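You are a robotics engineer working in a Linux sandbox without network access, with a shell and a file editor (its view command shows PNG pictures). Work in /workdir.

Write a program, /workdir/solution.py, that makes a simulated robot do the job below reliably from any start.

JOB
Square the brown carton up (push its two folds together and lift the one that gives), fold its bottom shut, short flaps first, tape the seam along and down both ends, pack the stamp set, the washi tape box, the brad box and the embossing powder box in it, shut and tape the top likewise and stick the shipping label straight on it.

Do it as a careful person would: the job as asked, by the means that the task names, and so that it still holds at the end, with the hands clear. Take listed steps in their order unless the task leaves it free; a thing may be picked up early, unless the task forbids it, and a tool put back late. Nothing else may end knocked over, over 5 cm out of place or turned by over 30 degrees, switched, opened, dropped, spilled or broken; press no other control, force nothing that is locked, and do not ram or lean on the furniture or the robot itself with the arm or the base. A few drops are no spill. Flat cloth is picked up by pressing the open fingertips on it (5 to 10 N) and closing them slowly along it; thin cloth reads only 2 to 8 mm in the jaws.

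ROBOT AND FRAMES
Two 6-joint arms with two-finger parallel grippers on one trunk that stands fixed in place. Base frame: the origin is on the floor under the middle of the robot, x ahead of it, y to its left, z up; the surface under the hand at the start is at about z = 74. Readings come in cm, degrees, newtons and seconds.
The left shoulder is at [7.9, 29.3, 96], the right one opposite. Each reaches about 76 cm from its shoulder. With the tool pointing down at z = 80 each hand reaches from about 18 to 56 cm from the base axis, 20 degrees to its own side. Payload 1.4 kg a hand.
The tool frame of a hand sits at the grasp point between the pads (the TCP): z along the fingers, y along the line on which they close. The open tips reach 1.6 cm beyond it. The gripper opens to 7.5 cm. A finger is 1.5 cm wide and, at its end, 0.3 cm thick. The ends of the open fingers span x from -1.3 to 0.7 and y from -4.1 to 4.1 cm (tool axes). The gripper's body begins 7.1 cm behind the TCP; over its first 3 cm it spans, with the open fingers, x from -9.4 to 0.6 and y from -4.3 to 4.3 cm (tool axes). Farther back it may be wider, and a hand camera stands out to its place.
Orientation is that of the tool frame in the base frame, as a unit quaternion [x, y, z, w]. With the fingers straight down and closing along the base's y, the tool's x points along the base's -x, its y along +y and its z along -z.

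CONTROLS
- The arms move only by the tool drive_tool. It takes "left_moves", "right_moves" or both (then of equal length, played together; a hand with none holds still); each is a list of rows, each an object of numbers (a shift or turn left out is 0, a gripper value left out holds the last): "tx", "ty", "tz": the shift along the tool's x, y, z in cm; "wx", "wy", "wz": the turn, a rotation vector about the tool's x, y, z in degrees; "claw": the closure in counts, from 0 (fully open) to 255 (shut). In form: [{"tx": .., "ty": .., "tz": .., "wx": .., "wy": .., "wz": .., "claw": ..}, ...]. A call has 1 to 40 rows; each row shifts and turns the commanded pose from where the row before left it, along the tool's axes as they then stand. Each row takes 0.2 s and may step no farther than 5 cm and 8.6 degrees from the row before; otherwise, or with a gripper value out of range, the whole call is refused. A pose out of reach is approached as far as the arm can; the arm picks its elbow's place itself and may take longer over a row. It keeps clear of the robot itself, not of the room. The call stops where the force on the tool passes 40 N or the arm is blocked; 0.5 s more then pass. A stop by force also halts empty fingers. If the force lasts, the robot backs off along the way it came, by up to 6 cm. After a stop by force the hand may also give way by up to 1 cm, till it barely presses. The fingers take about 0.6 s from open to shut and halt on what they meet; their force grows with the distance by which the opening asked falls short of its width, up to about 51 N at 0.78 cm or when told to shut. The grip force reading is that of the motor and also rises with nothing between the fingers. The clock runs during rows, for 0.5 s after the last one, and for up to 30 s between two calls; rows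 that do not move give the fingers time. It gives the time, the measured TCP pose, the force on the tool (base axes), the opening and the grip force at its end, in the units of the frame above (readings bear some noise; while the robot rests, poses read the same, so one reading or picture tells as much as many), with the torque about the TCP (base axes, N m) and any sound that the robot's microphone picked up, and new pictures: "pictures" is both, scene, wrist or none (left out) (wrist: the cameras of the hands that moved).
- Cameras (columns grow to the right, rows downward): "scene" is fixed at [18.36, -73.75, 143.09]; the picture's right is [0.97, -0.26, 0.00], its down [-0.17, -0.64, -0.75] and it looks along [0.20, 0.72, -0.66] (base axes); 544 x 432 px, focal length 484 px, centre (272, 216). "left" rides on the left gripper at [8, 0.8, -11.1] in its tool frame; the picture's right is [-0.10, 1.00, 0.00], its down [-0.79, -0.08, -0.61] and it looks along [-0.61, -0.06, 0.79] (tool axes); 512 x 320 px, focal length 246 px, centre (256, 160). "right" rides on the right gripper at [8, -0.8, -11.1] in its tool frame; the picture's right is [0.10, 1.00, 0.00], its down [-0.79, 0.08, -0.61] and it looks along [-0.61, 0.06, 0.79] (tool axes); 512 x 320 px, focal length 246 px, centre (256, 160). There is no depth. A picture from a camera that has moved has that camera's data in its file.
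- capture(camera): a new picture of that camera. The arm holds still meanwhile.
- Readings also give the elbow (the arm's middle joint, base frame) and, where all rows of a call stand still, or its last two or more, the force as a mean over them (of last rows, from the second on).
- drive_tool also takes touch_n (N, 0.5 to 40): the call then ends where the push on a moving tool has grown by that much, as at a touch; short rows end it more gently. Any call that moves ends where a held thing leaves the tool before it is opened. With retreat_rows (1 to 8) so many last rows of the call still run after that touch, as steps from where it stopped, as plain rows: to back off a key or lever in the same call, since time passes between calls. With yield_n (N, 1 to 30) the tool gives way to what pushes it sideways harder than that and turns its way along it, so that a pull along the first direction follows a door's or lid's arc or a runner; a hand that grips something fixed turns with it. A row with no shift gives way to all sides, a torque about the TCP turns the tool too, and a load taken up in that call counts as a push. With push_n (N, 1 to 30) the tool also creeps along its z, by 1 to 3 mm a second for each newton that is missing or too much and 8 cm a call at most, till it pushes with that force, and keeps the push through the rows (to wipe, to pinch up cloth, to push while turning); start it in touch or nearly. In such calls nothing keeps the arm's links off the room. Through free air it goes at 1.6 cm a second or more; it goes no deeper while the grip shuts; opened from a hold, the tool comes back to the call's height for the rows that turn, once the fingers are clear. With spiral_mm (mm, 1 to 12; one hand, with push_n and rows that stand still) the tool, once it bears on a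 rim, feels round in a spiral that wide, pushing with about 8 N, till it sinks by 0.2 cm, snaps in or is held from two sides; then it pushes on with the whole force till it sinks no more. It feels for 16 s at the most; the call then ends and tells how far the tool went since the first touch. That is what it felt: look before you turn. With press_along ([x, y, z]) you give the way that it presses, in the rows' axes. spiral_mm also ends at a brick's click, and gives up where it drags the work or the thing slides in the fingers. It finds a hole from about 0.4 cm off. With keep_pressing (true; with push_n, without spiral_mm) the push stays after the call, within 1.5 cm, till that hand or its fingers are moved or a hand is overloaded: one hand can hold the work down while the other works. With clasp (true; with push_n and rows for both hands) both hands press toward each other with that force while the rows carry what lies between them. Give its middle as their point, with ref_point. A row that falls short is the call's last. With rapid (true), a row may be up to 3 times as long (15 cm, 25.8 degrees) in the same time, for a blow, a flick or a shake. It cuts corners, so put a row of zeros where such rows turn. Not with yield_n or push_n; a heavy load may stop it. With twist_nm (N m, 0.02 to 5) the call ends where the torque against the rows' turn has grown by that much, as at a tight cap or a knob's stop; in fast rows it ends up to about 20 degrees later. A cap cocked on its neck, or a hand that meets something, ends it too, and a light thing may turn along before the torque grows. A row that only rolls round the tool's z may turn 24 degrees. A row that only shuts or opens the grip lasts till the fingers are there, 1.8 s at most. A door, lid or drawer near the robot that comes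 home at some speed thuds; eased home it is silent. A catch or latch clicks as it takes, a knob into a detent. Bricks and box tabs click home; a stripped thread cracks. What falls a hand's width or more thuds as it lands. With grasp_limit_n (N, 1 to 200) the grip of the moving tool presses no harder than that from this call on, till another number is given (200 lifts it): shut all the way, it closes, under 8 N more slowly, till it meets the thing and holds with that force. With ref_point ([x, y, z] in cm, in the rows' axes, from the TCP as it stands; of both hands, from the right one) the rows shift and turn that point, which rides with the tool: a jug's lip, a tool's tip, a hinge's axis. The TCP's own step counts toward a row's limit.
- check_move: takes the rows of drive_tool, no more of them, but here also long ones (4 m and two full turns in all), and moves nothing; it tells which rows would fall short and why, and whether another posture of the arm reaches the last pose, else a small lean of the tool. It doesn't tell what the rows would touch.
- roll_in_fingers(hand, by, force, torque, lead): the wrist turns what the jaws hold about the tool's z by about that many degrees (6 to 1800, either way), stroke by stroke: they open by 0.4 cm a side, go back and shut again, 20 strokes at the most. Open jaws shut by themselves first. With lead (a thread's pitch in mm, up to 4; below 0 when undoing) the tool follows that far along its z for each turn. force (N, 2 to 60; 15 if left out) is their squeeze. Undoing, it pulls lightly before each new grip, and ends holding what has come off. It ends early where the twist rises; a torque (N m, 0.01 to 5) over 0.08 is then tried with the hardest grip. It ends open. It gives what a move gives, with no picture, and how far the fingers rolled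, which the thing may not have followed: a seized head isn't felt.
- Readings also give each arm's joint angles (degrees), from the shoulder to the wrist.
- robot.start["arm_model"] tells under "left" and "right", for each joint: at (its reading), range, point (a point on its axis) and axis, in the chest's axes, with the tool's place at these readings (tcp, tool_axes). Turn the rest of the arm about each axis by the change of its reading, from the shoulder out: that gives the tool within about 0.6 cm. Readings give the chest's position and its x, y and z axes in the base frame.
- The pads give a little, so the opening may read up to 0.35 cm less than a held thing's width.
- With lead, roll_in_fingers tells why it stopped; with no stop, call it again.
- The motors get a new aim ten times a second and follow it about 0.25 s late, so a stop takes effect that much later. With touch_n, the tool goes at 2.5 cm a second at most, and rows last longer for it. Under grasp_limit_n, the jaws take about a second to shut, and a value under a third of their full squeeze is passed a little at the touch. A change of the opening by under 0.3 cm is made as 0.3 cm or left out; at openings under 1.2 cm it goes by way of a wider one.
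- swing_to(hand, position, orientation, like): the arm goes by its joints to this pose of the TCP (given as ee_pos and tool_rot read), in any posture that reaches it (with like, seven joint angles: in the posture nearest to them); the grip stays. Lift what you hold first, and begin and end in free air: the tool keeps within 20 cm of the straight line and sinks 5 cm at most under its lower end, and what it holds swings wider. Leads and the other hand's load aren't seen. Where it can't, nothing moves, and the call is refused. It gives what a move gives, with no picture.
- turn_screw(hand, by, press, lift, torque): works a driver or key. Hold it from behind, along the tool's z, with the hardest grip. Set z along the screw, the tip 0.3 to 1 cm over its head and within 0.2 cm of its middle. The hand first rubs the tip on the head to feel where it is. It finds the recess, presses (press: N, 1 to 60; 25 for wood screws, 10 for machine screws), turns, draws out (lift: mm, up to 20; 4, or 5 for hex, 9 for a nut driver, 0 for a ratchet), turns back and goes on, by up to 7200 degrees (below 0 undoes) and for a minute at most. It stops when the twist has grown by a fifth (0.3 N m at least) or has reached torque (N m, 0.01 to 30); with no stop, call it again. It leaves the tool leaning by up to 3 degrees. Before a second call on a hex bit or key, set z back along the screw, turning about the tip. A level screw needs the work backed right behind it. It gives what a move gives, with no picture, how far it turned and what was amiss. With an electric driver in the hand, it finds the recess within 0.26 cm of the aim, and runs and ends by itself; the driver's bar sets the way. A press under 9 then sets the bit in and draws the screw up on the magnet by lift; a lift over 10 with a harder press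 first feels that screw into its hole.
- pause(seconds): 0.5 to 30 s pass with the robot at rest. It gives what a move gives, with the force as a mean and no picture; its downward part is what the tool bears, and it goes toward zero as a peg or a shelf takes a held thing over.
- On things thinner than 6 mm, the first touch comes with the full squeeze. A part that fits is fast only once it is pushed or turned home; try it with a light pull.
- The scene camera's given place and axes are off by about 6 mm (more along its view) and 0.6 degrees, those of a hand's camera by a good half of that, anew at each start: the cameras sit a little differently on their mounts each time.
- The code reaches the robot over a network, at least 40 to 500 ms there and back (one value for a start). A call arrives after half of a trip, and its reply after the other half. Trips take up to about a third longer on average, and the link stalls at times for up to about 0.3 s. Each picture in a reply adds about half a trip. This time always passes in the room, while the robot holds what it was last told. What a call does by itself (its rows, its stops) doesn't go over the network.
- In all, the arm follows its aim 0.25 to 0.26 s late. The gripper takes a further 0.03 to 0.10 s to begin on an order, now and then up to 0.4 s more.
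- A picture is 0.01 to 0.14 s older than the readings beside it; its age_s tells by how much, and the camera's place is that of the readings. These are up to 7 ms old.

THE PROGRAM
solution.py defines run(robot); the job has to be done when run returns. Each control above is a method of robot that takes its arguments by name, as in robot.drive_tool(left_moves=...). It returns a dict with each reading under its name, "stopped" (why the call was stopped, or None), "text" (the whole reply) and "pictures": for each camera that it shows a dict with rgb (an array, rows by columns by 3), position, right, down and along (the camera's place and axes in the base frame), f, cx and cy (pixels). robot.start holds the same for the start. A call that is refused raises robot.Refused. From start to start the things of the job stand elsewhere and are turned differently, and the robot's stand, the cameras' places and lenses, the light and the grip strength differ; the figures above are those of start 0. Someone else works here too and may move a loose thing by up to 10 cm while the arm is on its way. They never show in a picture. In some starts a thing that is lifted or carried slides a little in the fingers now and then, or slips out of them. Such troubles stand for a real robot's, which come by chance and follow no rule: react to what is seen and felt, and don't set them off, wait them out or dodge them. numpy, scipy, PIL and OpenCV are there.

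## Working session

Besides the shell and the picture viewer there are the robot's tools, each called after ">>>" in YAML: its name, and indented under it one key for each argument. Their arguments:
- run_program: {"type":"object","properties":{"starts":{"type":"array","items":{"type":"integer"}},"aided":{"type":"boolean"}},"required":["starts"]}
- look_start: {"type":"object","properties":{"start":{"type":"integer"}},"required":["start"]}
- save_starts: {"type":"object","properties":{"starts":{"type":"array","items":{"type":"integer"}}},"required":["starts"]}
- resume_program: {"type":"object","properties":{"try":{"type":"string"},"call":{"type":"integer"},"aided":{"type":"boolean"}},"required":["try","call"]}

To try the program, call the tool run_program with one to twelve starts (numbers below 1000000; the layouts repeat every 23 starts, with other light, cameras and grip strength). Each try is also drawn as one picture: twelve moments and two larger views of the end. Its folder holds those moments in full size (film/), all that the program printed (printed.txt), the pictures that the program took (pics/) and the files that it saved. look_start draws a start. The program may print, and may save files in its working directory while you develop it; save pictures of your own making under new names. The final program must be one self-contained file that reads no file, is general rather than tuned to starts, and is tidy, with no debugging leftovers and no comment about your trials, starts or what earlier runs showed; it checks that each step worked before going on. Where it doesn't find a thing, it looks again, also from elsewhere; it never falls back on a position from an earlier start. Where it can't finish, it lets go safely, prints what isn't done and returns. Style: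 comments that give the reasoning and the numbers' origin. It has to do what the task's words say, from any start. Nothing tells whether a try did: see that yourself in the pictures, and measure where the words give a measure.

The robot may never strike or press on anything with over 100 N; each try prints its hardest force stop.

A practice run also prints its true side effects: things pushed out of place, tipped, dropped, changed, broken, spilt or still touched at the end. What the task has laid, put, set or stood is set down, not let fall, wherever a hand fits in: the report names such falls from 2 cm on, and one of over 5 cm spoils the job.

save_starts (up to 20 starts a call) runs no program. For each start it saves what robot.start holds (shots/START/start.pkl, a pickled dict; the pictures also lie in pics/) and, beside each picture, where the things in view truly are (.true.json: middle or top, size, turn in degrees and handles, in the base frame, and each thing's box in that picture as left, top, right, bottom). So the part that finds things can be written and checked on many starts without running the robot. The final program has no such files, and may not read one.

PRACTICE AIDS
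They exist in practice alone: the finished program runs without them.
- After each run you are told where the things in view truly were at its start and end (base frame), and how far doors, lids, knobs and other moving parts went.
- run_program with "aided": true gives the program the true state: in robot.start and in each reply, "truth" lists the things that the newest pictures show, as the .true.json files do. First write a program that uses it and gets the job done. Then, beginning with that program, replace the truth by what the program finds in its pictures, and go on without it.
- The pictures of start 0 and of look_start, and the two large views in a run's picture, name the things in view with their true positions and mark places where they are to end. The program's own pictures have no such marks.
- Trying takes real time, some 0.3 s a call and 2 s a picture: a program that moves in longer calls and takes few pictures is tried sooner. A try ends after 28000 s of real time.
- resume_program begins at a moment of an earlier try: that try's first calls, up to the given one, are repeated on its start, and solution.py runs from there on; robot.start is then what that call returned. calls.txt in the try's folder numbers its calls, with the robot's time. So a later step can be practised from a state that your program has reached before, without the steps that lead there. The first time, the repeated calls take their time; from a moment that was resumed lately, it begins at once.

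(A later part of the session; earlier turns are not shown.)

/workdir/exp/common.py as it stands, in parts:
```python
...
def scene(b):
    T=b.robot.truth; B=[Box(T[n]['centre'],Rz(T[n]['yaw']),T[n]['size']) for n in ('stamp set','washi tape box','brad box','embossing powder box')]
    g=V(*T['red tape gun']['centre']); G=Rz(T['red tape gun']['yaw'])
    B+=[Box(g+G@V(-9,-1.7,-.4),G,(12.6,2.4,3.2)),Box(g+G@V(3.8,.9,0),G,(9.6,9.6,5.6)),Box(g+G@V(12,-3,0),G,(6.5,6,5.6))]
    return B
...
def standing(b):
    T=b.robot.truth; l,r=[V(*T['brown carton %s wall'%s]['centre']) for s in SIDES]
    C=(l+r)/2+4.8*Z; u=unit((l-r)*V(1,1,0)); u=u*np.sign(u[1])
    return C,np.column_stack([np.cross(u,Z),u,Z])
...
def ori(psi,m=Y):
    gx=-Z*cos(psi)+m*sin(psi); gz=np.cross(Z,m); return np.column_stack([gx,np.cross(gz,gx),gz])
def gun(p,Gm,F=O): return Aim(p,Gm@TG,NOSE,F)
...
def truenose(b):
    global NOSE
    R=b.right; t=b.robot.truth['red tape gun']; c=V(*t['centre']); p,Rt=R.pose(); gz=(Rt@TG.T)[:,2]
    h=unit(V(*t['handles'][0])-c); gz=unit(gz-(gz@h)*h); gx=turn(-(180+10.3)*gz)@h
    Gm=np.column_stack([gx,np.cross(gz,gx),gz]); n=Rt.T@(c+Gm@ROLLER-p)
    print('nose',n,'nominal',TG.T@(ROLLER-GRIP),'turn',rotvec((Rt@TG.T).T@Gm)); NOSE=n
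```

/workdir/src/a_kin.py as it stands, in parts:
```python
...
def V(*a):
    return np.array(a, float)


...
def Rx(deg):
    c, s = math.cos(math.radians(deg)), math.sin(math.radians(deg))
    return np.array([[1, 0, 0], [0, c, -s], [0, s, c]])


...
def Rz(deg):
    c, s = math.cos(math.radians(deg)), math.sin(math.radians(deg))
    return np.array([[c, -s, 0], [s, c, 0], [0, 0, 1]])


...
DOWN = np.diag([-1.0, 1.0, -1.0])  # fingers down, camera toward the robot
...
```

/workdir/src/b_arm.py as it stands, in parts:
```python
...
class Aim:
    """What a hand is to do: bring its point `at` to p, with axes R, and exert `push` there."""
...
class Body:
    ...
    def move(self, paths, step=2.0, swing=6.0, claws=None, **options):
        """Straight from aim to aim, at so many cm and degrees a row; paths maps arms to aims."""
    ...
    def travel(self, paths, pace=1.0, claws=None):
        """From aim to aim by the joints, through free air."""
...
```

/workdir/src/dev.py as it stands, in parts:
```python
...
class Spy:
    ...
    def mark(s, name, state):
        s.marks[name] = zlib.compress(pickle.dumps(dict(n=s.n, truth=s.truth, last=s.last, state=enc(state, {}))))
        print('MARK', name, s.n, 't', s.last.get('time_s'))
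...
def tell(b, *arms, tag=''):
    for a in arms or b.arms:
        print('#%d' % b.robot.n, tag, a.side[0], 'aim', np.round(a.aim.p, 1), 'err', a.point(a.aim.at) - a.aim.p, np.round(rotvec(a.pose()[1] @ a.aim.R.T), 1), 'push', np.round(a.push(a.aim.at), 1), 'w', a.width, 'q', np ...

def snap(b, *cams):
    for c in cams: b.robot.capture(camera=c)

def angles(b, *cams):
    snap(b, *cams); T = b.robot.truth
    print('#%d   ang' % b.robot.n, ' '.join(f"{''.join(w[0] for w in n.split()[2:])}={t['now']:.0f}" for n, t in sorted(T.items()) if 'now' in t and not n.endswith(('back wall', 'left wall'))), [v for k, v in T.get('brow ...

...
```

```bash
cd /workdir && for f in exp/e1[0-6].py tools/build.py tools/dry.py tools/out.sh tools/crop.py tools/truecam.py tools/fitkin.py tools/maps.py; do echo "=== $f"; cat $f; done; ls runs/050*/ runs/050*/pics runs/050*/film
```

```text
=== exp/e10.py
def main(b):
    L,R=b.arms
    def rel(*ths): go(b,*[pair(b,t,0,1,0,12,down=.01) for t in ths],step=1.5)
    for dwell in (30,30):
        b.robot.pause(seconds=dwell); angles(b,'right')
    rel(75,60,45,30); snap(b,'scene')
    b.robot.pause(seconds=30); angles(b,'right')
=== exp/e11.py
def main(b):
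    L,R=b.arms
    C,G=carton(b); C=C+7.35*Z-.75*G[:,1]
    b.move({L:L.aim.moved(4*Y+9*Z),R:R.aim.moved(-7*Y)})
    turn90(b,C,G,V(36,-12,85.9),Rz(-5))
    b.robot.mark('up',b)
=== exp/e12.py
def main(b):
    L,R=b.arms
    C,G=standing(b)
    b.move({a:Aim(C+G@V(-3,a.sign*10,9),G@Rx(-a.sign*35)@DOWN) for a in b.arms})
    longs(b,C,G); b.robot.mark('longs',b)
    b.travel({R:Aim(V(34,-30,97),DOWN)})
    C,G=standing(b)
    a=Aim(C+G@V(0,6,.7),G@Rx(-30)@Rz(-90)@DOWN)
    b.travel({L:a.moved(7*Z)},claws={L:7.5}); b.settle(L)
    b.move({L:[a.moved(),a.moved(O,-5*Z)]},step=1); tell(b,L); angles(b,'scene','left','right')
    b.robot.mark('held',b)
=== exp/e13.py
def main(b):
    L,R=b.arms
    C,G=standing(b)
    longs(b,C,G)
    b.robot.mark('held',b)
    C,G=standing(b)
    takegun(b)
    b.robot.mark('gun',b)
    b.travel({R:gun(C+G@V(0,-16,2),ori(25,G[:,1]))}); tell(b,R); snap(b,'scene','left','right'); print(b.robot.truth['red tape gun'])
    b.robot.mark('ready',b)
=== exp/e14.py
def main(b):
    L,R=b.arms
    C,G=standing(b)
    def H(a,th,l,T=0,gap=0,y=0,x=0):
        n=G@V(a.sign*cos(th),0,sin(th)); u=G@V(-a.sign*sin(th),0,cos(th))
        return Aim(C+G@V(a.sign*7+x,a.sign*y,0)+l*u+(.35+gap)*n,G@Ry(-5 if a is L else -20)@Rx(-a.sign*40)@Rz(0 if a is L else 90)@DOWN,V(.6,0,1.6) if a is L else V(0,.3,1.6),push=-T*n)
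    b.travel({a:H(a,0,10,0,2.5,10) for a in b.arms})
    b.move({L:[H(L,0,9,0,2.5,4),H(L,0,6,0,2)],R:[H(R,0,9,0,2.5,4),H(R,0,3.5,0,2)]}); b.settle(L,R)
    b.move({L:H(L,0,6),R:H(R,0,3.5)},step=1); angles(b,'left')
    th=0; T=3; l=6
    for k in range(14):
        b.move({L:H(L,min(90,th+12),l,T),R:H(R,3,3.5,4*cos(th))},step=.7)
        p=G.T@(L.point(L.aim.at)-C)-V(7,0,0); t=np.degrees(np.arctan2(-p[0],p[2]))+3; r=np.hypot(p[0],p[2])
        print('T',T,'th %.0f r %.1f'%(t,r),'push',L.push(L.aim.at).round(1),R.push(R.aim.at).round(1),b.robot.last['left_contact_force'],end=' '); angles(b,'left')
        if t<th+6: T+=1
        th=t; l+=.7*(6-r)
        if th>84: break
    snap(b,'scene')
=== exp/e15.py
def main(b):
    L,R=b.arms
    C,G=standing(b); m=G[:,1]; truenose(b)
    def P(y,z,psi,F=O): return gun(C+G@V(0,y,z),ori(psi,m),F)
    w=-10.35-1.2
    b.move({R:P(w-2,-6,20)}); b.settle(R); snap(b,'scene'); truenose(b)
    b.move({R:P(w,-6,20)},step=.5); b.move({R:P(w,-6,20,4*m)},step=.5); tell(b); angles(b,'scene')
    b.robot.pause(seconds=1)
    b.move({R:P(w,-3,20,4*m+1*Z)},step=.5); tell(b); angles(b,'scene')
    b.move({R:P(w,0,20,3*m+1*Z)},step=.5); tell(b); angles(b,'scene','left')
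    b.move({R:[P(w+.35,1.2,20,2*m-2*Z),P(w+1.2,1.55,20,m-4*Z),P(w+3,1.55,15,m-5*Z)]},step=.5); tell(b); angles(b,'scene','left')
    b.robot.mark('corner',b)
    b.move({R:P(w+8,1.55,5,m-5*Z)},step=.5); tell(b); angles(b,'scene','left','right')
    print(list(b.robot.truth))
    b.robot.mark('top',b)
=== exp/e16.py
def main(b):
    L,R=b.arms
    C,G=standing(b); m=G[:,1]; truenose(b)
    def P(y,z,psi,F=O): return gun(C+G@V(0,y,z),ori(psi,m),F)
    b.move({L:[L.aim.moved(),L.aim.moved(4*Z+3*Y)]},step=1); angles(b,'scene')
    b.travel({L:Aim(V(47,21,88),Rz(-20)@Rx(-48)@Rz(-70)@DOWN)}); snap(b,'left')
    w=10.35+1.2
    b.move({R:P(3,1.55,-10,m-5*Z)},step=.7,swing=3); tell(b,R); angles(b,'scene','left')
    b.move({R:P(9,1.55,-25,m-5*Z)},step=.7,swing=3); tell(b,R); angles(b,'scene','left')
    b.robot.mark('end',b)
    b.move({R:[P(w-1.2,1.55,-28,m-4*Z),P(w-.35,1.2,-31,-3*Z),P(w,.2,-35,-Z)]},step=.5); tell(b,R); angles(b,'scene','left')
    b.move({R:P(w-.2,-3,-39,-Z)},step=.5); tell(b,R); angles(b,'left')
    b.move({R:P(w-.4,-6,-42,-Z)},step=.5); tell(b,R); angles(b,'scene','left')
    b.robot.mark('down',b)
    for psi in (-35,-25,-15):
        b.move({R:P(w,-6.3,psi,-Z)},step=.5,swing=3); tell(b,R); angles(b,'left')
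    b.move({R:P(w+4,-6.3,-15)},step=.5,swing=3); tell(b,R); angles(b,'scene','left')
=== tools/build.py
# build.py exp/eN.py [run[:start] mark]
import sys,pickle,base64,glob,zlib,os
s=''.join(open(f).read() for f in sorted(glob.glob('src/[a-z]_*.py')))+open('src/dev.py').read()+open('exp/common.py').read()+open(sys.argv[1]).read()
if len(sys.argv)>2:
    r=sys.argv[2].split(':'); d=glob.glob(f'runs/{int(r[0]):03d}_start'+(r[1] if len(r)>1 else '*'))[0]
    m=pickle.load(open(d+'/marks.pkl','rb'))[sys.argv[3]]
    s=s.replace('RESUME = None','RESUME = %r'%base64.b64encode(m).decode())
    print('resume',d,pickle.loads(zlib.decompress(m))['n'])
open('solution.py','w').write(s)
=== tools/dry.py
# dry run of solution.py with perfect following
import sys,pickle,json,os,glob
sys.path.insert(0,'/workdir'); os.makedirs('/tmp/dry',exist_ok=True); os.chdir('/tmp/dry')
import solution as S, numpy as np
n=sys.argv[1]
class Fake:
    class Refused(Exception): pass
    def __init__(s):
        s.start=pickle.load(open(f'/workdir/shots/{n}/start.pkl','rb')); T={}
        for f in glob.glob(f'/workdir/shots/{n}/pics/*.true.json'):
            for t in json.load(open(f))['things']: T[t['name']]=t
        T.setdefault('red tape gun',dict(name='red tape gun',centre=[42.4,-41.9,76.9],yaw=10))
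        T['brown carton right wall']=dict(name='brown carton right wall',now=90)
        s.start['truth']=list(T.values()); s.d=dict(s.start); s.d['text']=''; s.d['stopped']=None; s.d.pop('pictures')
        if S.RESUME:
            d=pickle.loads(S.zlib.decompress(S.base64.b64decode(S.RESUME))); s.d.update(d['last']); s.d['truth']=[]; s.start=s.d
            b=S.dec(d['state'],{},None); b=getattr(b,'body',b)
            for a in b.arms: s.d[a.side+'_joint angles']=list(np.insert(a.sent,2,0))
        s.P={h:S.forward(g,np.delete(s.d[h+'_joint angles'],2)) for h,g in (('left',1),('right',-1))}
    def drive_tool(s,**k):
        for h,g in (('left',1),('right',-1)):
            p,R=s.P[h]; m=99
            for r in k.get(h+'_moves',[]):
                p=p+R@[r.get(a,0) for a in('tx','ty','tz')]; R=R@S.turn([r.get(a,0) for a in('wx','wy','wz')])
                q,sp=S.inverse(g,p,R); mm=min((q-S.Q_LOW).min(),(S.Q_HIGH-q).min(),8*sp)
                if mm<m: m,qq=mm,q
                if 'claw' in r: s.d[h+'_grip_width']=7.5*(1-r['claw']/255)
            if m<2: print('!! margin',h,round(m,1),np.round(qq))
            s.P[h]=p,R; s.d[h+'_joint angles']=list(np.insert(S.inverse(g,p,R)[0],2,0))
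        return dict(s.d)
    def capture(s,**k): return dict(s.d)
    pause=capture
S.run(Fake())
=== tools/out.sh
#!/bin/bash
d=$(ls -d /workdir/runs/* | tail -1); [ -n "$1" ] && d=$(ls -d /workdir/runs/$1* | tail -1)
grep -v '^ *$' $d/printed.txt | cut -c1-${2:-190}
=== tools/crop.py
# crop.py run pattern cols scale x0 x1 y0 y1 [first last]
import cv2,glob,numpy as np,sys
a=sys.argv; f=sorted(glob.glob(f'/workdir/runs/{int(a[1]):03d}*/{a[2]}')); cols=int(a[3]); s=float(a[4]); x0,x1,y0,y1=map(int,a[5:9])
if len(a)>9: f=f[int(a[9]):int(a[10]) if len(a)>10 else None]
ims=[]
for x in f:
    i=cv2.resize(cv2.imread(x)[y0:y1,x0:x1],(int((x1-x0)*s),int((y1-y0)*s)),interpolation=cv2.INTER_CUBIC if s>1 else cv2.INTER_AREA); cv2.putText(i,x.split('/')[-1][:-4],(3,12),0,.42,(0,255,255),1); ims.append(i)
while len(ims)%cols: ims.append(ims[0]*0)
cv2.imwrite('/workdir/v/a.png',np.vstack([np.hstack(ims[k:k+cols]) for k in range(0,len(ims),cols)]))
=== tools/truecam.py
import sys,pickle,itertools; sys.path.insert(0,'/workdir/src')
from kin import *
np.set_printoptions(precision=2,suppress=True,linewidth=200)
S8=np.array(list(itertools.product((-.5,.5),repeat=3)))
ITEMS=('stamp set','washi tape box','brad box','embossing powder box')
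def corners(t): return V(*t['centre'])+(S8*t['size'])@rot(Z,t['yaw']).T
def camR(c):
    u,_,v=np.linalg.svd(np.column_stack([c['right'],c['down'],c['along']])); return u@v
def masks(rgb):
    f=cv2.GaussianBlur(rgb.astype('f4'),(0,0),.7)+4
    a=np.log(f[...,0]/f[...,1]); b=np.log(f[...,2]/f[...,1])
    return dict(zip(ITEMS,((a>.62)&(b<-.55)&(f[...,0]>60),(b>.1)&(a>.25),(a<.0)&(b<-.5),(b<-1.05)&(a<.45)&(a>.1))))
def project(P,p,R,c):
    D=(P-p)@R; return D[:,:2]/D[:,2:]*c['f']+[c['cx']-.5,c['cy']-.5]
def fitcam(c,T):
    p0,R0=V(*c['position']),camR(c); M=masks(c['rgb']); H,W=c['rgb'].shape[:2]; ob=[]
    dark=cv2.dilate((c['rgb'].max(2)<55).astype('u1'),np.ones((5,5)))
    for n in ITEMS:
        if n not in T: continue
        P=corners(T[n]); u=project(P,p0,R0,c); A=cv2.contourArea(cv2.convexHull(u.astype('f4')))
        k,lab,st,ce=cv2.connectedComponentsWithStats(cv2.morphologyEx(M[n].astype('u1'),cv2.MORPH_OPEN,np.ones((2,2))))
        best=[(np.linalg.norm(ce[i]-u.mean(0)),i) for i in range(1,k) if .4*A<st[i,4]<1.6*A]
        if not best or min(best)[0]>50: continue
        m=(lab==min(best)[1]).astype('u1'); ct=max(cv2.findContours(m,cv2.RETR_EXTERNAL,cv2.CHAIN_APPROX_NONE)[0],key=len)[:,0]
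        ct=ct[(ct[:,0]>1)&(ct[:,1]>1)&(ct[:,0]<W-2)&(ct[:,1]<H-2)]; ct=ct[dark[ct[:,1],ct[:,0]]==0]
        if len(ct)>25: ob.append((P,ct[::2].astype(float)))
    if len(ob)<3: return
    def res(x):
        r=[]
        for P,ct in ob:
            h=cv2.convexHull(project(P,p0+x[:3],from_rotvec(x[3:6])@R0,c).astype('f4'),returnPoints=False)[:,0]
            u=project(P,p0+x[:3],from_rotvec(x[3:6])@R0,c)[h]; e=np.roll(u,-1,0)-u; nn=np.c_[e[:,1],-e[:,0]]/np.linalg.norm(e,axis=1)[:,None]
            r.append((ct@nn.T-(u*nn).sum(1)).max(1)+x[6])
        return np.concatenate(r+[x[:3]*.3])
    s=least_squares(res,np.zeros(7)); s=least_squares(res,s.x,loss='cauchy',f_scale=.8)
    return p0+s.x[:3],from_rotvec(s.x[3:6])@R0,s.x,np.median(np.abs(s.fun)),len(ob),ob
if __name__=='__main__':
    L=pickle.load(open(sys.argv[1]+'/log.pkl','rb')); T={}; out=[]
    for e in L:
        for t in e['r'].get('truth') or []: T[t['name']]=t
        cam=e['tag']
        if cam not in('left','right'): continue
        c=e['r']['pictures'][cam]; f=fitcam(c,T)
        if f is None or f[3]>.6: continue
        p=V(*e['last'][cam+'_ee_pos']); R=Ro.from_quat(e['last'][cam+'_tool_rot']).as_matrix()
        x=f[2]; dR=from_rotvec(x[3:6]); tip=f[0]+dR@(p-V(*c['position']))-p
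        q=np.array(e['last'][cam+'_joint angles'])[[0,1,3,4,5,6]]
        out.append((cam,q,p,R,c,f))
        print(e['n'],cam[0],f[4],'dcam',x[:3],'dtcp',tip,'dw',x[3:6],'tool',R.T@x[3:6],'%.2f'%f[3],np.round(q).astype(int))
    pickle.dump(out,open(sys.argv[1]+'/cams.pkl','wb'))
=== tools/fitkin.py
import sys; sys.path.insert(0,'/workdir/tools')
from truecam import *
def model(side,q,c,x):
    # x: 6 joint offsets, 3 cam rot (tool axes), 3 cam shift, 3 base rot, 3 base shift, 6 joint gains
    p,R=fk(side,q); p1,R1=fk(side,q+x[:6]+x[18:24]*(q-V(20,15,100,55,85,10))/100)
    cp=R.T@(V(*c['position'])-p)+x[9:12]; cR=from_rotvec(x[6:9])@R.T@camR(c)
    o=V(6,30 if side=='left' else -30,96); B=from_rotvec(x[12:15])
    return o+B@(p1+R1@cp-o)+x[15:18], B@R1@cR
def res(x,data,side):
    r=[]
    for cam,q,p,R,c,f in data:
        pp,RR=model(side,q,c,x)
        for P,ct in f[5]: r.append((project(P,pp,RR,c)-project(P,f[0],f[1],c)).mean(0))
    return np.concatenate(r)
if __name__=='__main__':
  for run in sys.argv[1:]:
    D=pickle.load(open(run+'/cams.pkl','rb'))
    for side in SIDES:
        data=[d for d in D if d[0]==side]
        for name,sg in (('joints',[5]*6+[.4]*3+[.25]*3+[1e-3]*12),('+base',[5]*6+[.4]*3+[.25]*3+[1]*6+[1e-3]*6),('+gain',[5]*6+[.4]*3+[.25]*3+[1]*6+[3]*6)):
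            s=least_squares(lambda x:np.r_[res(x,data,side),x/np.array(sg)],np.zeros(24),loss='soft_l1')
            print(run[-7:],side,name,'rms %.2f'%s.fun[:-24].std(),'dq',s.x[:6],'cam',s.x[6:9],s.x[9:12],*(['base',s.x[12:18]] if name!='joints' else []),*(['gain',s.x[18:]] if name=='+gain' else []))
=== tools/maps.py
import json, glob, numpy as np, cv2
def things(n):
    T={}
    for f in glob.glob(f'shots/{n}/pics/*.true.json'):
        t=json.load(open(f))
        for x in (t if isinstance(t,list) else t['things']): T[x['name']]=x
    return T
if __name__=='__main__':
    s=2.4; W=int(130*s); H=int(80*s)
    M=np.full((H*5,W*5,3),255,np.uint8)
    names=set()
    for n in range(23):
        T=things(n); names|=set(T)
        im=np.full((H,W,3),245,np.uint8)
        def px(p): return (int((50-p[1])*s),int((88-p[0])*s))
        def box(c,sz,yaw,col,th=-1):
            a=np.radians(yaw); u=np.array([np.cos(a),np.sin(a)]); v=np.array([-u[1],u[0]]); c=np.array(c[:2])
            P=np.array([px(c+i*u*sz[0]/2+j*v*sz[1]/2) for i,j in((1,1),(1,-1),(-1,-1),(-1,1))])
            cv2.fillPoly(im,[P],col) if th<0 else cv2.polylines(im,[P],True,col,th)
        for y in (30,-30):
            for r in (18,56): cv2.circle(im,px((6,y)),int(r*s),(200,200,200),1)
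        for k,t in T.items():
            if 'size' not in t or 'centre' not in t: continue
            col={'stamp':(0,128,255),'washi':(200,0,160),'brad':(0,180,0),'embos':(0,220,220),'label f':(60,60,60),'shipp':(255,200,200),'red t':(0,0,220),'carton l':(180,180,180)}
            c=[v for q,v in col.items() if k.startswith(q)]
            if k=='brown carton':
                a=np.radians(t['yaw']); box(np.array(t['centre'][:2])+7*np.array([np.cos(a),np.sin(a)]),(34,24),t['yaw'],(90,140,190))
            else: box(t['centre'],t['size'],t['yaw'],c[0] if c else (255,0,0),-1 if c and not k.startswith(('red','shipp')) else 1)
        cv2.putText(im,str(n),(3,12),0,.45,(0,0,0),1); cv2.rectangle(im,(0,0),(W-1,H-1),(0,0,0),1)
        r,c=divmod(n,5); M[r*H:(r+1)*H,c*W:(c+1)*W]=im
        g=lambda k:(T[k]['centre'][:2],T[k]['yaw']) if k in T else None
        print(n,'carton',g('brown carton'),'gun',g('red tape gun'),'leaf',g('carton leaflet'),'label',g('shipping label'))
    cv2.imwrite('v/maps.png',M); print(sorted(n for n in names if 'brown' not in n))
runs/050_start13/:
calls.txt
film
film.png
log.pkl
marks.pkl
pics
printed.txt
solution.py

runs/050_start13/film:
00_239s.png
01_251s.png
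02_265s.png
03_265s.png
04_266s.png
05_271s.png
06_275s.png
07_278s.png
08_283s.png
09_283s.png
10_292s.png
11_293s.png

runs/050_start13/pics:
197_right.json
197_right.png
200_scene.json
200_scene.png
202_left.json
202_left.png
204_scene.json
204_scene.png
205_left.json
205_left.png
207_scene.json
207_scene.png
208_left.json
208_left.png
210_scene.json
210_scene.png
211_left.json
211_left.png
213_left.json
213_left.png
215_scene.json
215_scene.png
216_left.json
216_left.png
218_left.json
218_left.png
220_left.json
220_left.png
222_left.json
222_left.png
224_scene.json
224_scene.png
225_left.json
225_left.png
```

View /workdir/runs/050_start13/film.png

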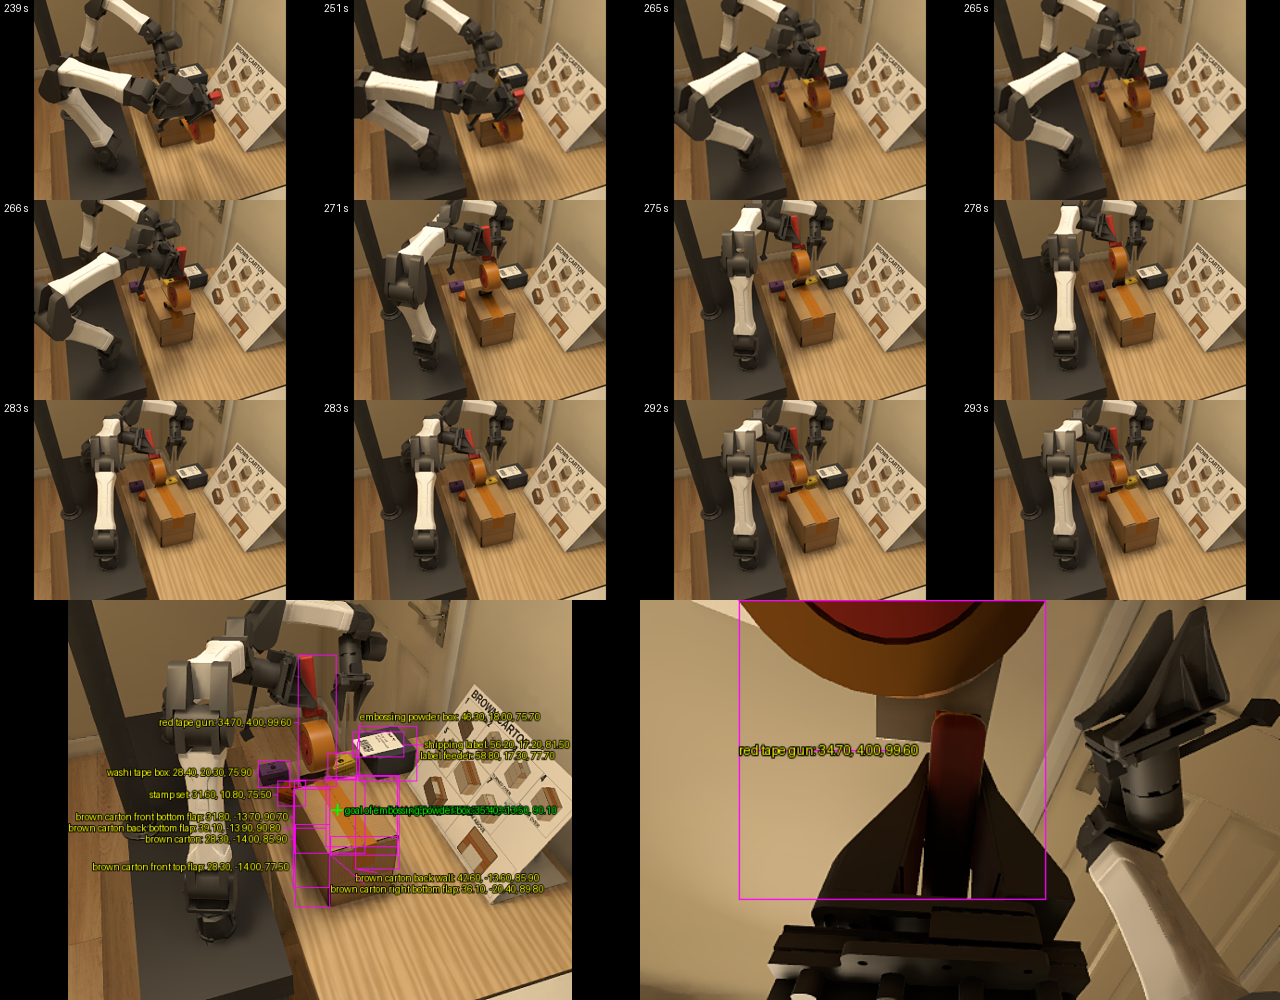

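View /workdir/v/maps.png

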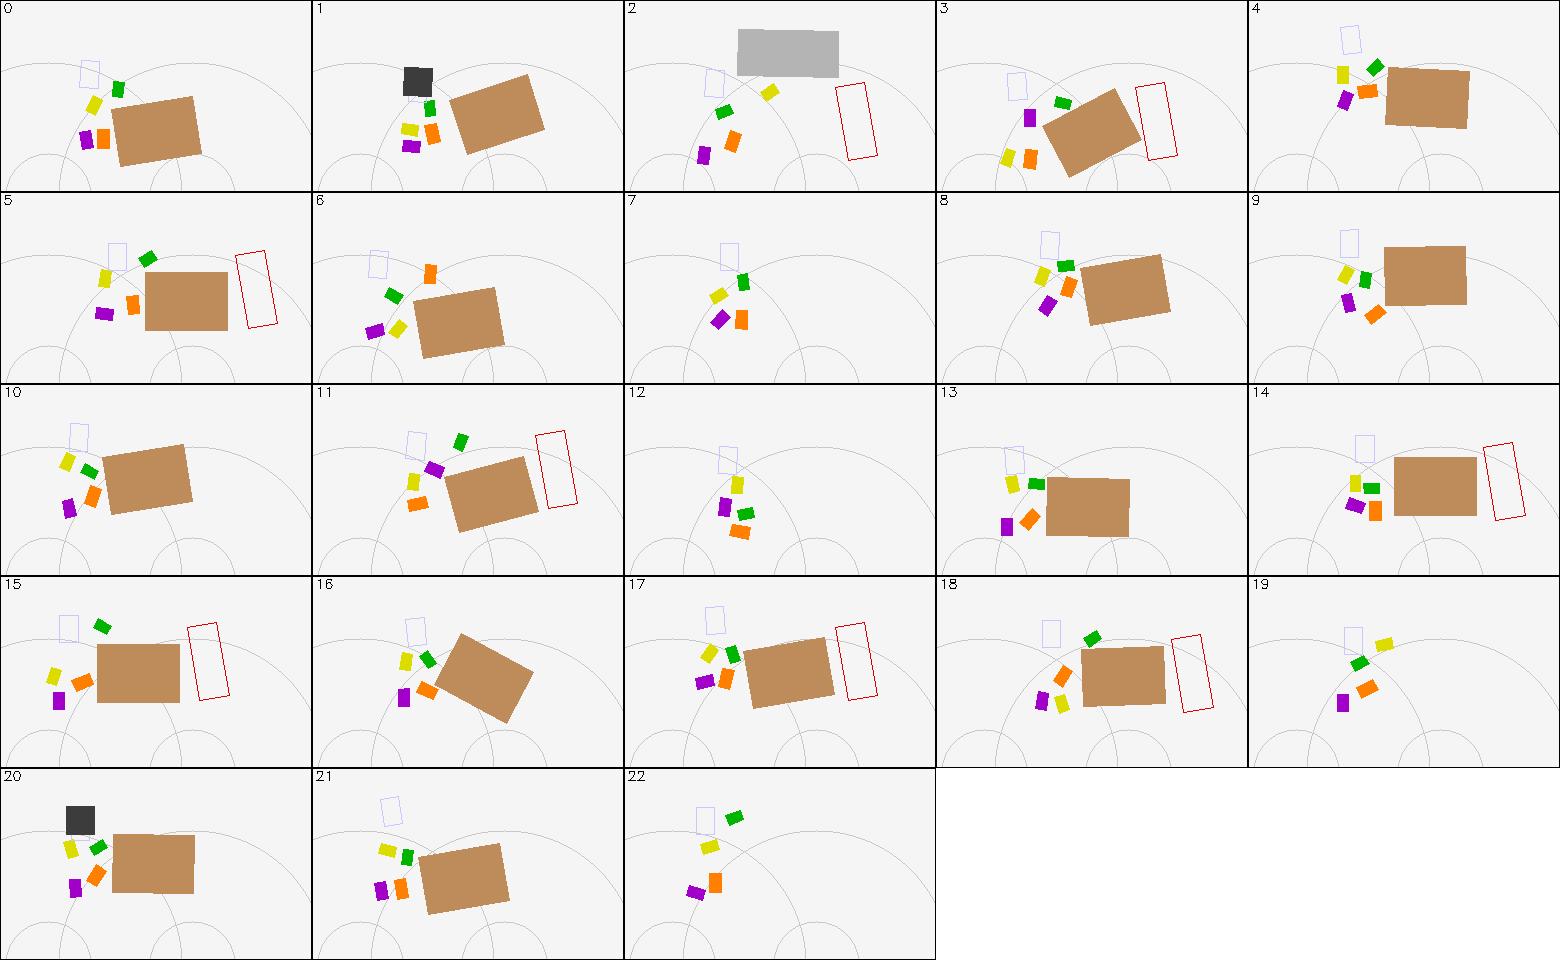

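```bash
cd /workdir && cat > exp/e17.py <<'E'
def main(b):
    L,R=b.arms
    C,G=standing(b); m=G[:,1]; truenose(b)
    def P(y,z,psi,F=O): return gun(C+G@V(0,y,z),ori(psi,m),F)
    w=10.35+1.2
    angles(b,'left')
    for psi in (-35,-25,-15):
        b.move({R:P(w,-6.3,psi,-Z)},step=.5,swing=3); tell(b,R); angles(b,'left')
    b.move({R:P(w+4,-6.3,-15)},step=.5,swing=3); tell(b,R); angles(b,'left')
    b.move({R:[P(w+4,4,-15),P(-10,6,10)]}); angles(b,'scene','left')
    b.robot.mark('cut',b)
    b.travel({L:Aim(V(37,14,90),Rx(-48)@Rz(-90)@DOWN)}); snap(b,'left')
    b.travel({L:Aim(V(40,10,86),Rz(-10)@Rx(-48)@Rz(-90)@DOWN)}); snap(b,'left','scene')
E
python tools/build.py exp/e17.py 50 down && python tools/dry.py 13 | grep -v '^#' | head
```

```text
resume runs/050_start13 178
nose [18.12  2.84  7.07] nominal [18.84  3.1   6.43] turn [ 0.06 -0.32  1.07]
MARK cut 190 t 283.2
                                                                                                                                                                                                                                                                                                                                                                                                                                                                                                                                                                                                                                                                                                                                                                                                                                                                                                                                                                                                                                                                                                                                                                                                                                                                                                                                                                                                                                                                                                                                                            
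```

>>> resume_program:
  try: "050_start13"
  call: 178
  aided: true

```text
start 13: the program ran to its end; ended at 302 s after 17 calls; force stops 0; side effects: tape gun is still touched; picture: runs/051_start13/film.png
truly, at the start (base frame, cm): brown carton middle [36.8, -6.3, 74.2], turned -91.0 degrees; stamp set middle [31.6, 10.8, 75.5], turned -42.0 degrees; brown carton inside top [32.6, -6.2, 81.3], turned -91.0 degrees; washi tape box middle [28.4, 20.3, 75.9], turned 1.0 degrees; brad box middle [46.5, 8.0, 75.2], turned 86.0 degrees; embossing powder box middle [46.3, 18.0, 75.7], turned 12.0 degrees; shipping label middle [56.2, 17.2, 81.5], turned -87.0 degrees; brown carton left bottom flap middle [28.9, -3.1, 74.8], turned to 0.0 degrees (shut 90.0, open 0.0); brown carton front bottom flap middle [28.4, -6.1, 74.2], turned to 0.0 degrees (shut 90.0, open 0.0); brown carton back bottom flap middle [28.1, -20.1, 75.1], turned to 0.0 degrees (shut 90.0, open 0.0); brown carton left wall middle [36.9, -3.3, 74.8], turned to 2.0 degrees (shut 90.0, open 0.0); brown carton right bottom flap middle [28.4, -23.1, 74.4], turned to -0.0 degrees (shut 90.0, open 0.0); brown carton back wall middle [36.5, -20.3, 75.1], turned to 178.0 degrees (shut 90.0, open 0.0); brown carton right wall middle [36.4, -23.3, 74.4], turned to 2.0 degrees (shut 90.0, open 0.0); brown carton left top flap middle [44.9, -3.5, 74.8], turned to 0.0 degrees (shut 90.0, open 0.0); brown carton front top flap middle [45.2, -6.5, 74.2], turned to 0.0 degrees (shut 90.0, open 0.0)
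truly, at the end (base frame, cm): brown carton middle [28.3, -13.6, 85.9], turned -86.0 degrees; stamp set middle [31.6, 10.8, 75.5], turned -42.0 degrees; brown carton inside top [35.5, -13.1, 90.1], turned -86.0 degrees; washi tape box middle [28.4, 20.3, 75.9], turned 1.0 degrees; brad box middle [46.5, 8.0, 75.2], turned 86.0 degrees; embossing powder box middle [46.3, 18.0, 75.7], turned 12.0 degrees; shipping label middle [56.2, 17.2, 81.5], turned -87.0 degrees; red tape gun middle [36.1, -27.1, 110.9], turned 86.0 degrees; brown carton left wall middle [34.9, -3.3, 85.9], turned to 87.2 degrees (shut 90.0, open 0.0); brown carton left top flap middle [34.9, -3.4, 77.9], turned to 1.2 degrees (shut 90.0, open 0.0); label feeder middle [58.8, 17.3, 77.7], turned -87.0 degrees; brown carton back wall middle [42.7, -13.4, 85.9], turned to 92.8 degrees (shut 90.0, open 0.0); brown carton back bottom flap middle [39.1, -13.6, 90.8], turned to 88.8 degrees (shut 90.0, open 0.0); brown carton front bottom flap middle [31.9, -13.4, 90.7], turned to 90.5 degrees (shut 90.0, open 0.0); brown carton back top flap middle [42.7, -13.4, 77.5], turned to 0.3 degrees (shut 90.0, open 0.0); brown carton right bottom flap middle [36.1, -20.1, 89.8], turned to 98.6 degrees (shut 90.0, open 0.0)
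truly, parts that move: brown carton left bottom flap turns from 90 (shut) to 0 (open) degrees: 0 at the start, 0 to 99.8 on the way, 99.5 at the end; brown carton front bottom flap turns from 90 (shut) to 0 (open) degrees: 0 at the start, 0 to 90.6 on the way, 90.5 at the end; brown carton back bottom flap turns from 90 (shut) to 0 (open) degrees: 0 at the start, 0 to 88.8 on the way, 88.8 at the end; brown carton left wall turns from 90 (shut) to 0 (open) degrees: 2 at the start, 2 to 87.2 on the way, 87.2 at the end; brown carton right bottom flap turns from 90 (shut) to 0 (open) degrees: -0 at the start, -0 to 98.6 on the way, 98.6 at the end; brown carton back wall turns from 90 (shut) to 0 (open) degrees: 178 at the start, 92.8 to 178 on the way, 92.8 at the end; brown carton right wall turns from 90 (shut) to 0 (open) degrees: 2 at the start, 2 to 87.2 on the way, 87.2 at the end; brown carton left top flap turns from 90 (shut) to 0 (open) degrees: 0 at the start, 0 to 1.2 on the way, 1.2 at the end
push [ 0.2 -0.3 -0.9] w 2.18 q [ 70  39  63  51 159  19]
#181   ang bbf=89 btf=0 fbf=90 ftf=2 lbf=100 ltf=1 rbf=99 rtf=-0 rw=87 [[28.2, -11.1, 85.9], -88.0, 90]
#182  r aim [35.1  0.7 84.4] err [-0.09  0.91 -0.37] [1.1 0.  0.3] push [ 0.3 -0.5 -1.1] w 2.18 q [ 67  26  80  39 154  21]
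#183   ang bbf=89 btf=0 fbf=90 ftf=1 lbf=100 ltf=1 rbf=99 rtf=-0 rw=87 [[28.3, -12.0, 85.9], -87.0, 90]
#184  r aim [35.1  0.7 84.4] err [ 0.03  0.97 -0.11] [ 0.9 -0.1  0.4] push [ 0.4 -0.4 -1.5] w 2.18 q [ 64  15  94  29 149  22]
#185   ang bbf=89 btf=0 fbf=90 ftf=1 lbf=100 ltf=1 rbf=99 rtf=-0 rw=87 [[28.3, -13.6, 85.9], -86.0, 90]
   >>#186 ['heard: snap']
#186  r aim [34.9  4.7 84.4] err [0.15 0.3  0.29] [ 0.6 -0.5 -0. ] push [ 0.2 -0.2 -0.9] w 2.18 q [ 66  22  83  36 152  26]
#187   ang bbf=89 btf=0 fbf=90 ftf=1 lbf=100 ltf=1 rbf=99 rtf=-0 rw=87 [[28.3, -13.6, 85.9], -86.0, 90]
#190   ang bbf=89 btf=0 fbf=90 ftf=1 lbf=100 ltf=1 rbf=99 rtf=-0 rw=87 [[28.3, -13.6, 85.9], -86.0, 90]
MARK cut 190 t 297.6
```

```bash
cd /workdir && tools/out.sh && python tools/crop.py 51 'pics/*left.png' 3 1 0 512 0 320
```

```text
nose [18.12  2.84  7.07] nominal [18.84  3.1   6.43] turn [ 0.06 -0.32  1.07]
#179   ang bbf=89 btf=0 fbf=90 ftf=2 lbf=100 ltf=1 rbf=99 rtf=-0 rw=87 [[28.3, -10.8, 85.9], -88.0, 90]
#180  r aim [35.1  0.7 84.4] err [-0.15  0.54 -0.53] [0.6 0.3 0.3] push [ 0.2 -0.3 -0.9] w 2.18 q [ 70  39  63  51 159  19]
#181   ang bbf=89 btf=0 fbf=90 ftf=2 lbf=100 ltf=1 rbf=99 rtf=-0 rw=87 [[28.2, -11.1, 85.9], -88.0, 90]
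#182  r aim [35.1  0.7 84.4] err [-0.09  0.91 -0.37] [1.1 0.  0.3] push [ 0.3 -0.5 -1.1] w 2.18 q [ 67  26  80  39 154  21]
#183   ang bbf=89 btf=0 fbf=90 ftf=1 lbf=100 ltf=1 rbf=99 rtf=-0 rw=87 [[28.3, -12.0, 85.9], -87.0, 90]
#184  r aim [35.1  0.7 84.4] err [ 0.03  0.97 -0.11] [ 0.9 -0.1  0.4] push [ 0.4 -0.4 -1.5] w 2.18 q [ 64  15  94  29 149  22]
#185   ang bbf=89 btf=0 fbf=90 ftf=1 lbf=100 ltf=1 rbf=99 rtf=-0 rw=87 [[28.3, -13.6, 85.9], -86.0, 90]
   >>#186 ['heard: snap']
#186  r aim [34.9  4.7 84.4] err [0.15 0.3  0.29] [ 0.6 -0.5 -0. ] push [ 0.2 -0.2 -0.9] w 2.18 q [ 66  22  83  36 152  26]
#187   ang bbf=89 btf=0 fbf=90 ftf=1 lbf=100 ltf=1 rbf=99 rtf=-0 rw=87 [[28.3, -13.6, 85.9], -86.0, 90]
#190   ang bbf=89 btf=0 fbf=90 ftf=1 lbf=100 ltf=1 rbf=99 rtf=-0 rw=87 [[28.3, -13.6, 85.9], -86.0, 90]
MARK cut 190 t 297.6
```

View /workdir/v/a.png

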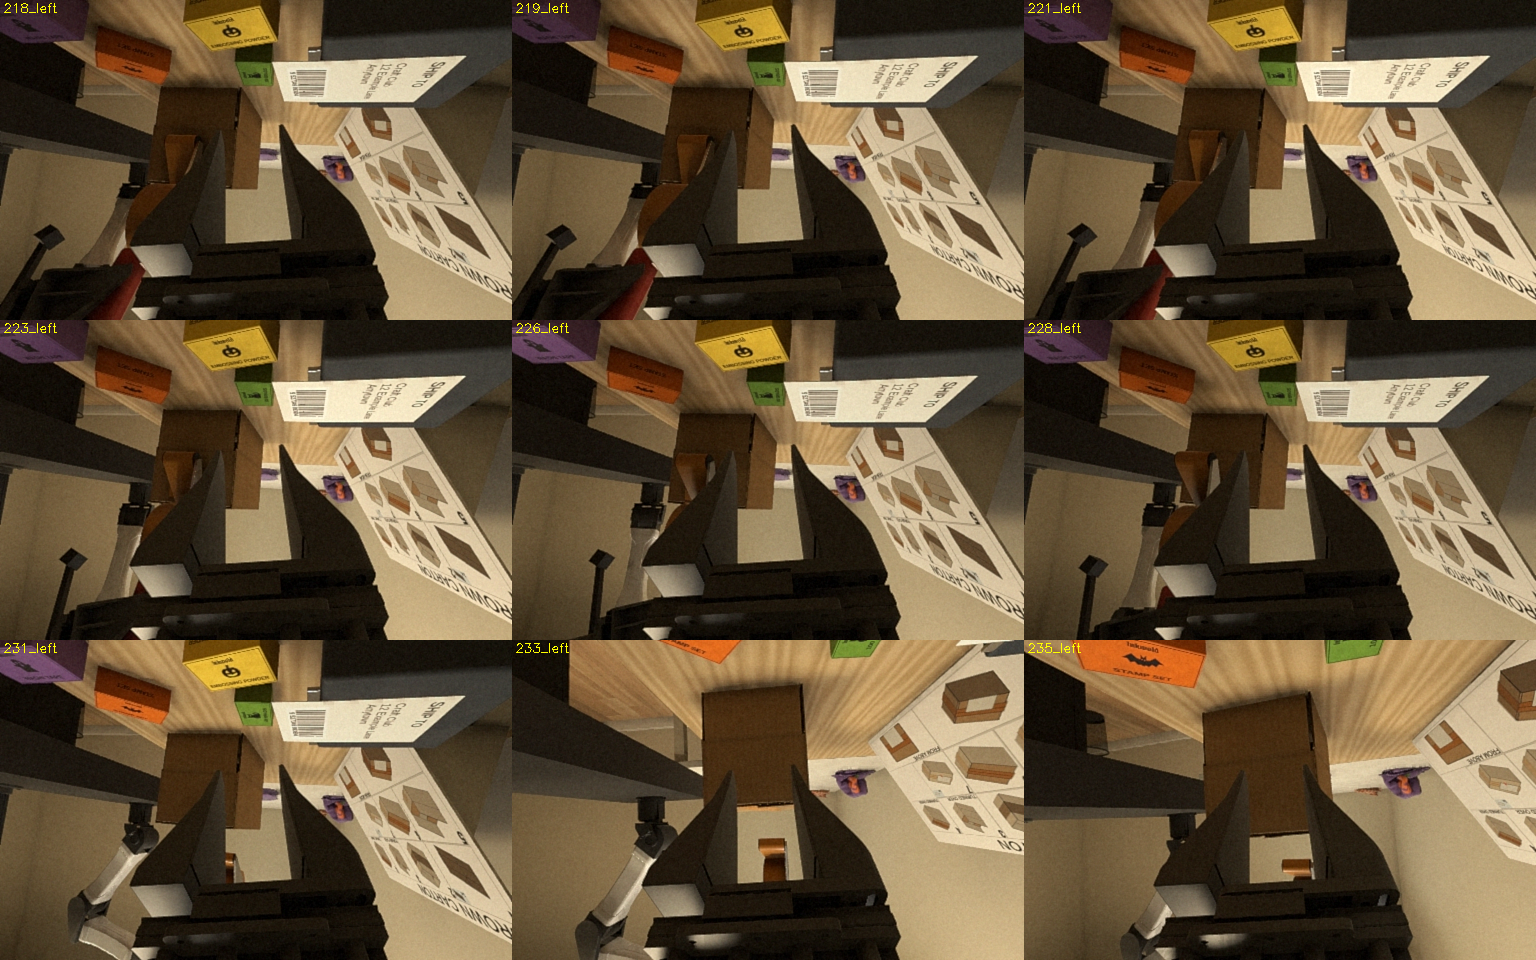

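```bash
cd /workdir && python - <<'E'
import cv2,numpy as np,glob
d=glob.glob('runs/051*/pics')[0]
import os; print(sorted(x for x in os.listdir(d) if x.endswith('png')))
a=cv2.imread(d+'/233_left.png')[30:250,150:350]; a=cv2.resize(np.clip(a*1.8,0,255).astype('u1'),None,fx=3.5,fy=3.5,interpolation=cv2.INTER_CUBIC)
s=cv2.imread(sorted(glob.glob(d+'/*scene.png'))[0])[160:380,190:390]; s=cv2.resize(s,None,fx=3.5,fy=3.5,interpolation=cv2.INTER_CUBIC)
cv2.imwrite('v/a.png',np.hstack([a,s]))
E
```

```text
['218_left.png', '219_left.png', '221_left.png', '223_left.png', '226_left.png', '228_left.png', '230_scene.png', '231_left.png', '233_left.png', '235_left.png', '236_scene.png']
```

View /workdir/v/a.png

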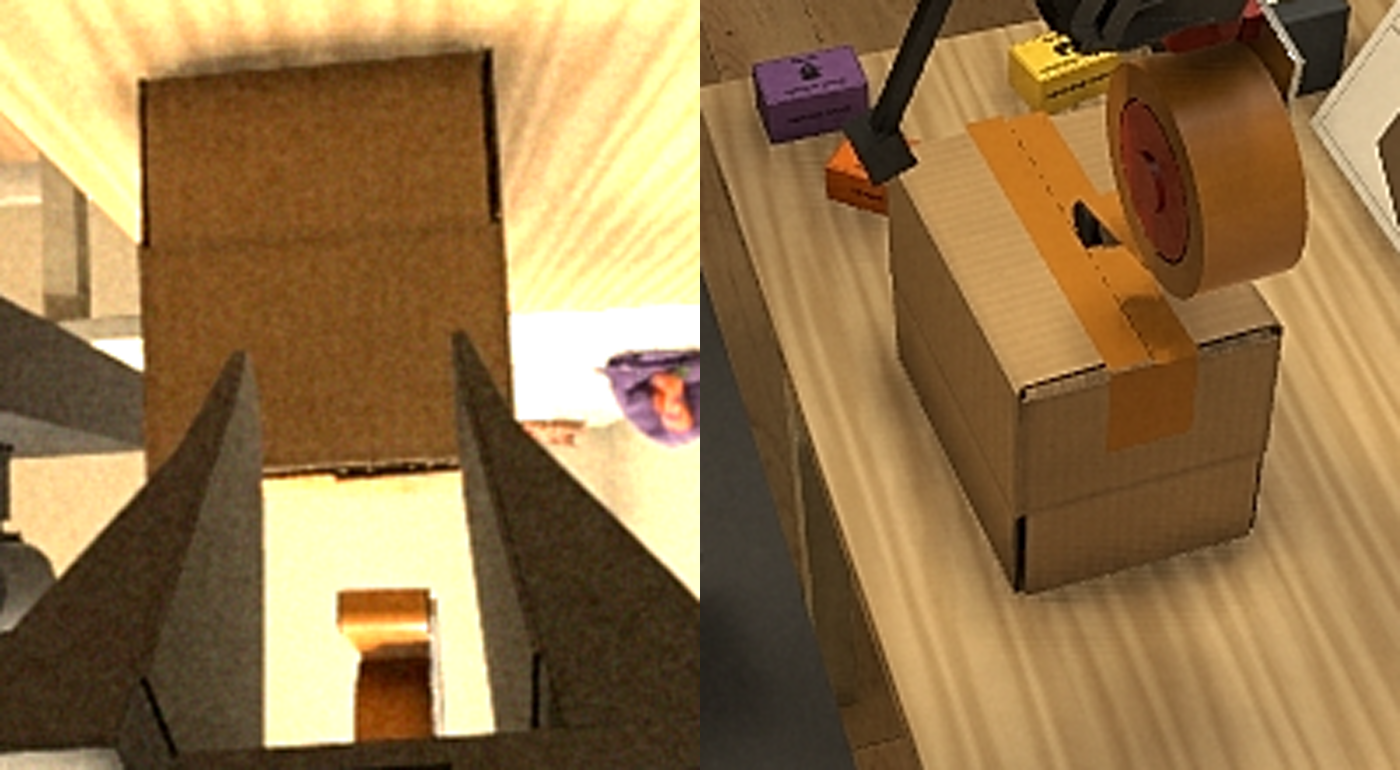

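```bash
cd /workdir
cat > exp/e17.py <<'E'
def main(b):
    L,R=b.arms
    C,G=standing(b); m=G[:,1]; truenose(b)
    def P(y,z,psi,F=O): return gun(C+G@V(0,y,z),ori(psi,m),F)
    w=10.35+1.2
    b.move({R:[P(w-1.2,1.55,-28,m-4*Z),P(w-.45,1.2,-31,-3*Z),P(w-.4,.2,-35,-Z)]},step=.5); tell(b,R); angles(b,'left')
    for k,z in enumerate((-1,-2,-3,-4,-5,-6)):
        b.move({R:P(w-.9-.45*k,z,-40,-Z)},step=.4); tell(b,R); angles(b,'left')
    b.move({R:P(w+4,-6.3,-35)},step=.5,swing=3); tell(b,R); angles(b,'left')
    b.move({R:[P(w+4,4,-15),P(-10,6,10)]}); angles(b,'scene')
    b.travel({L:Aim(V(37,14,90),Rx(-48)@Rz(-90)@DOWN)},claws={L:7.5}); snap(b,'left')
E
python tools/build.py exp/e17.py 50 end && python tools/dry.py 13 | grep  '!!' | head
```

```text
resume runs/050_start13 170
```

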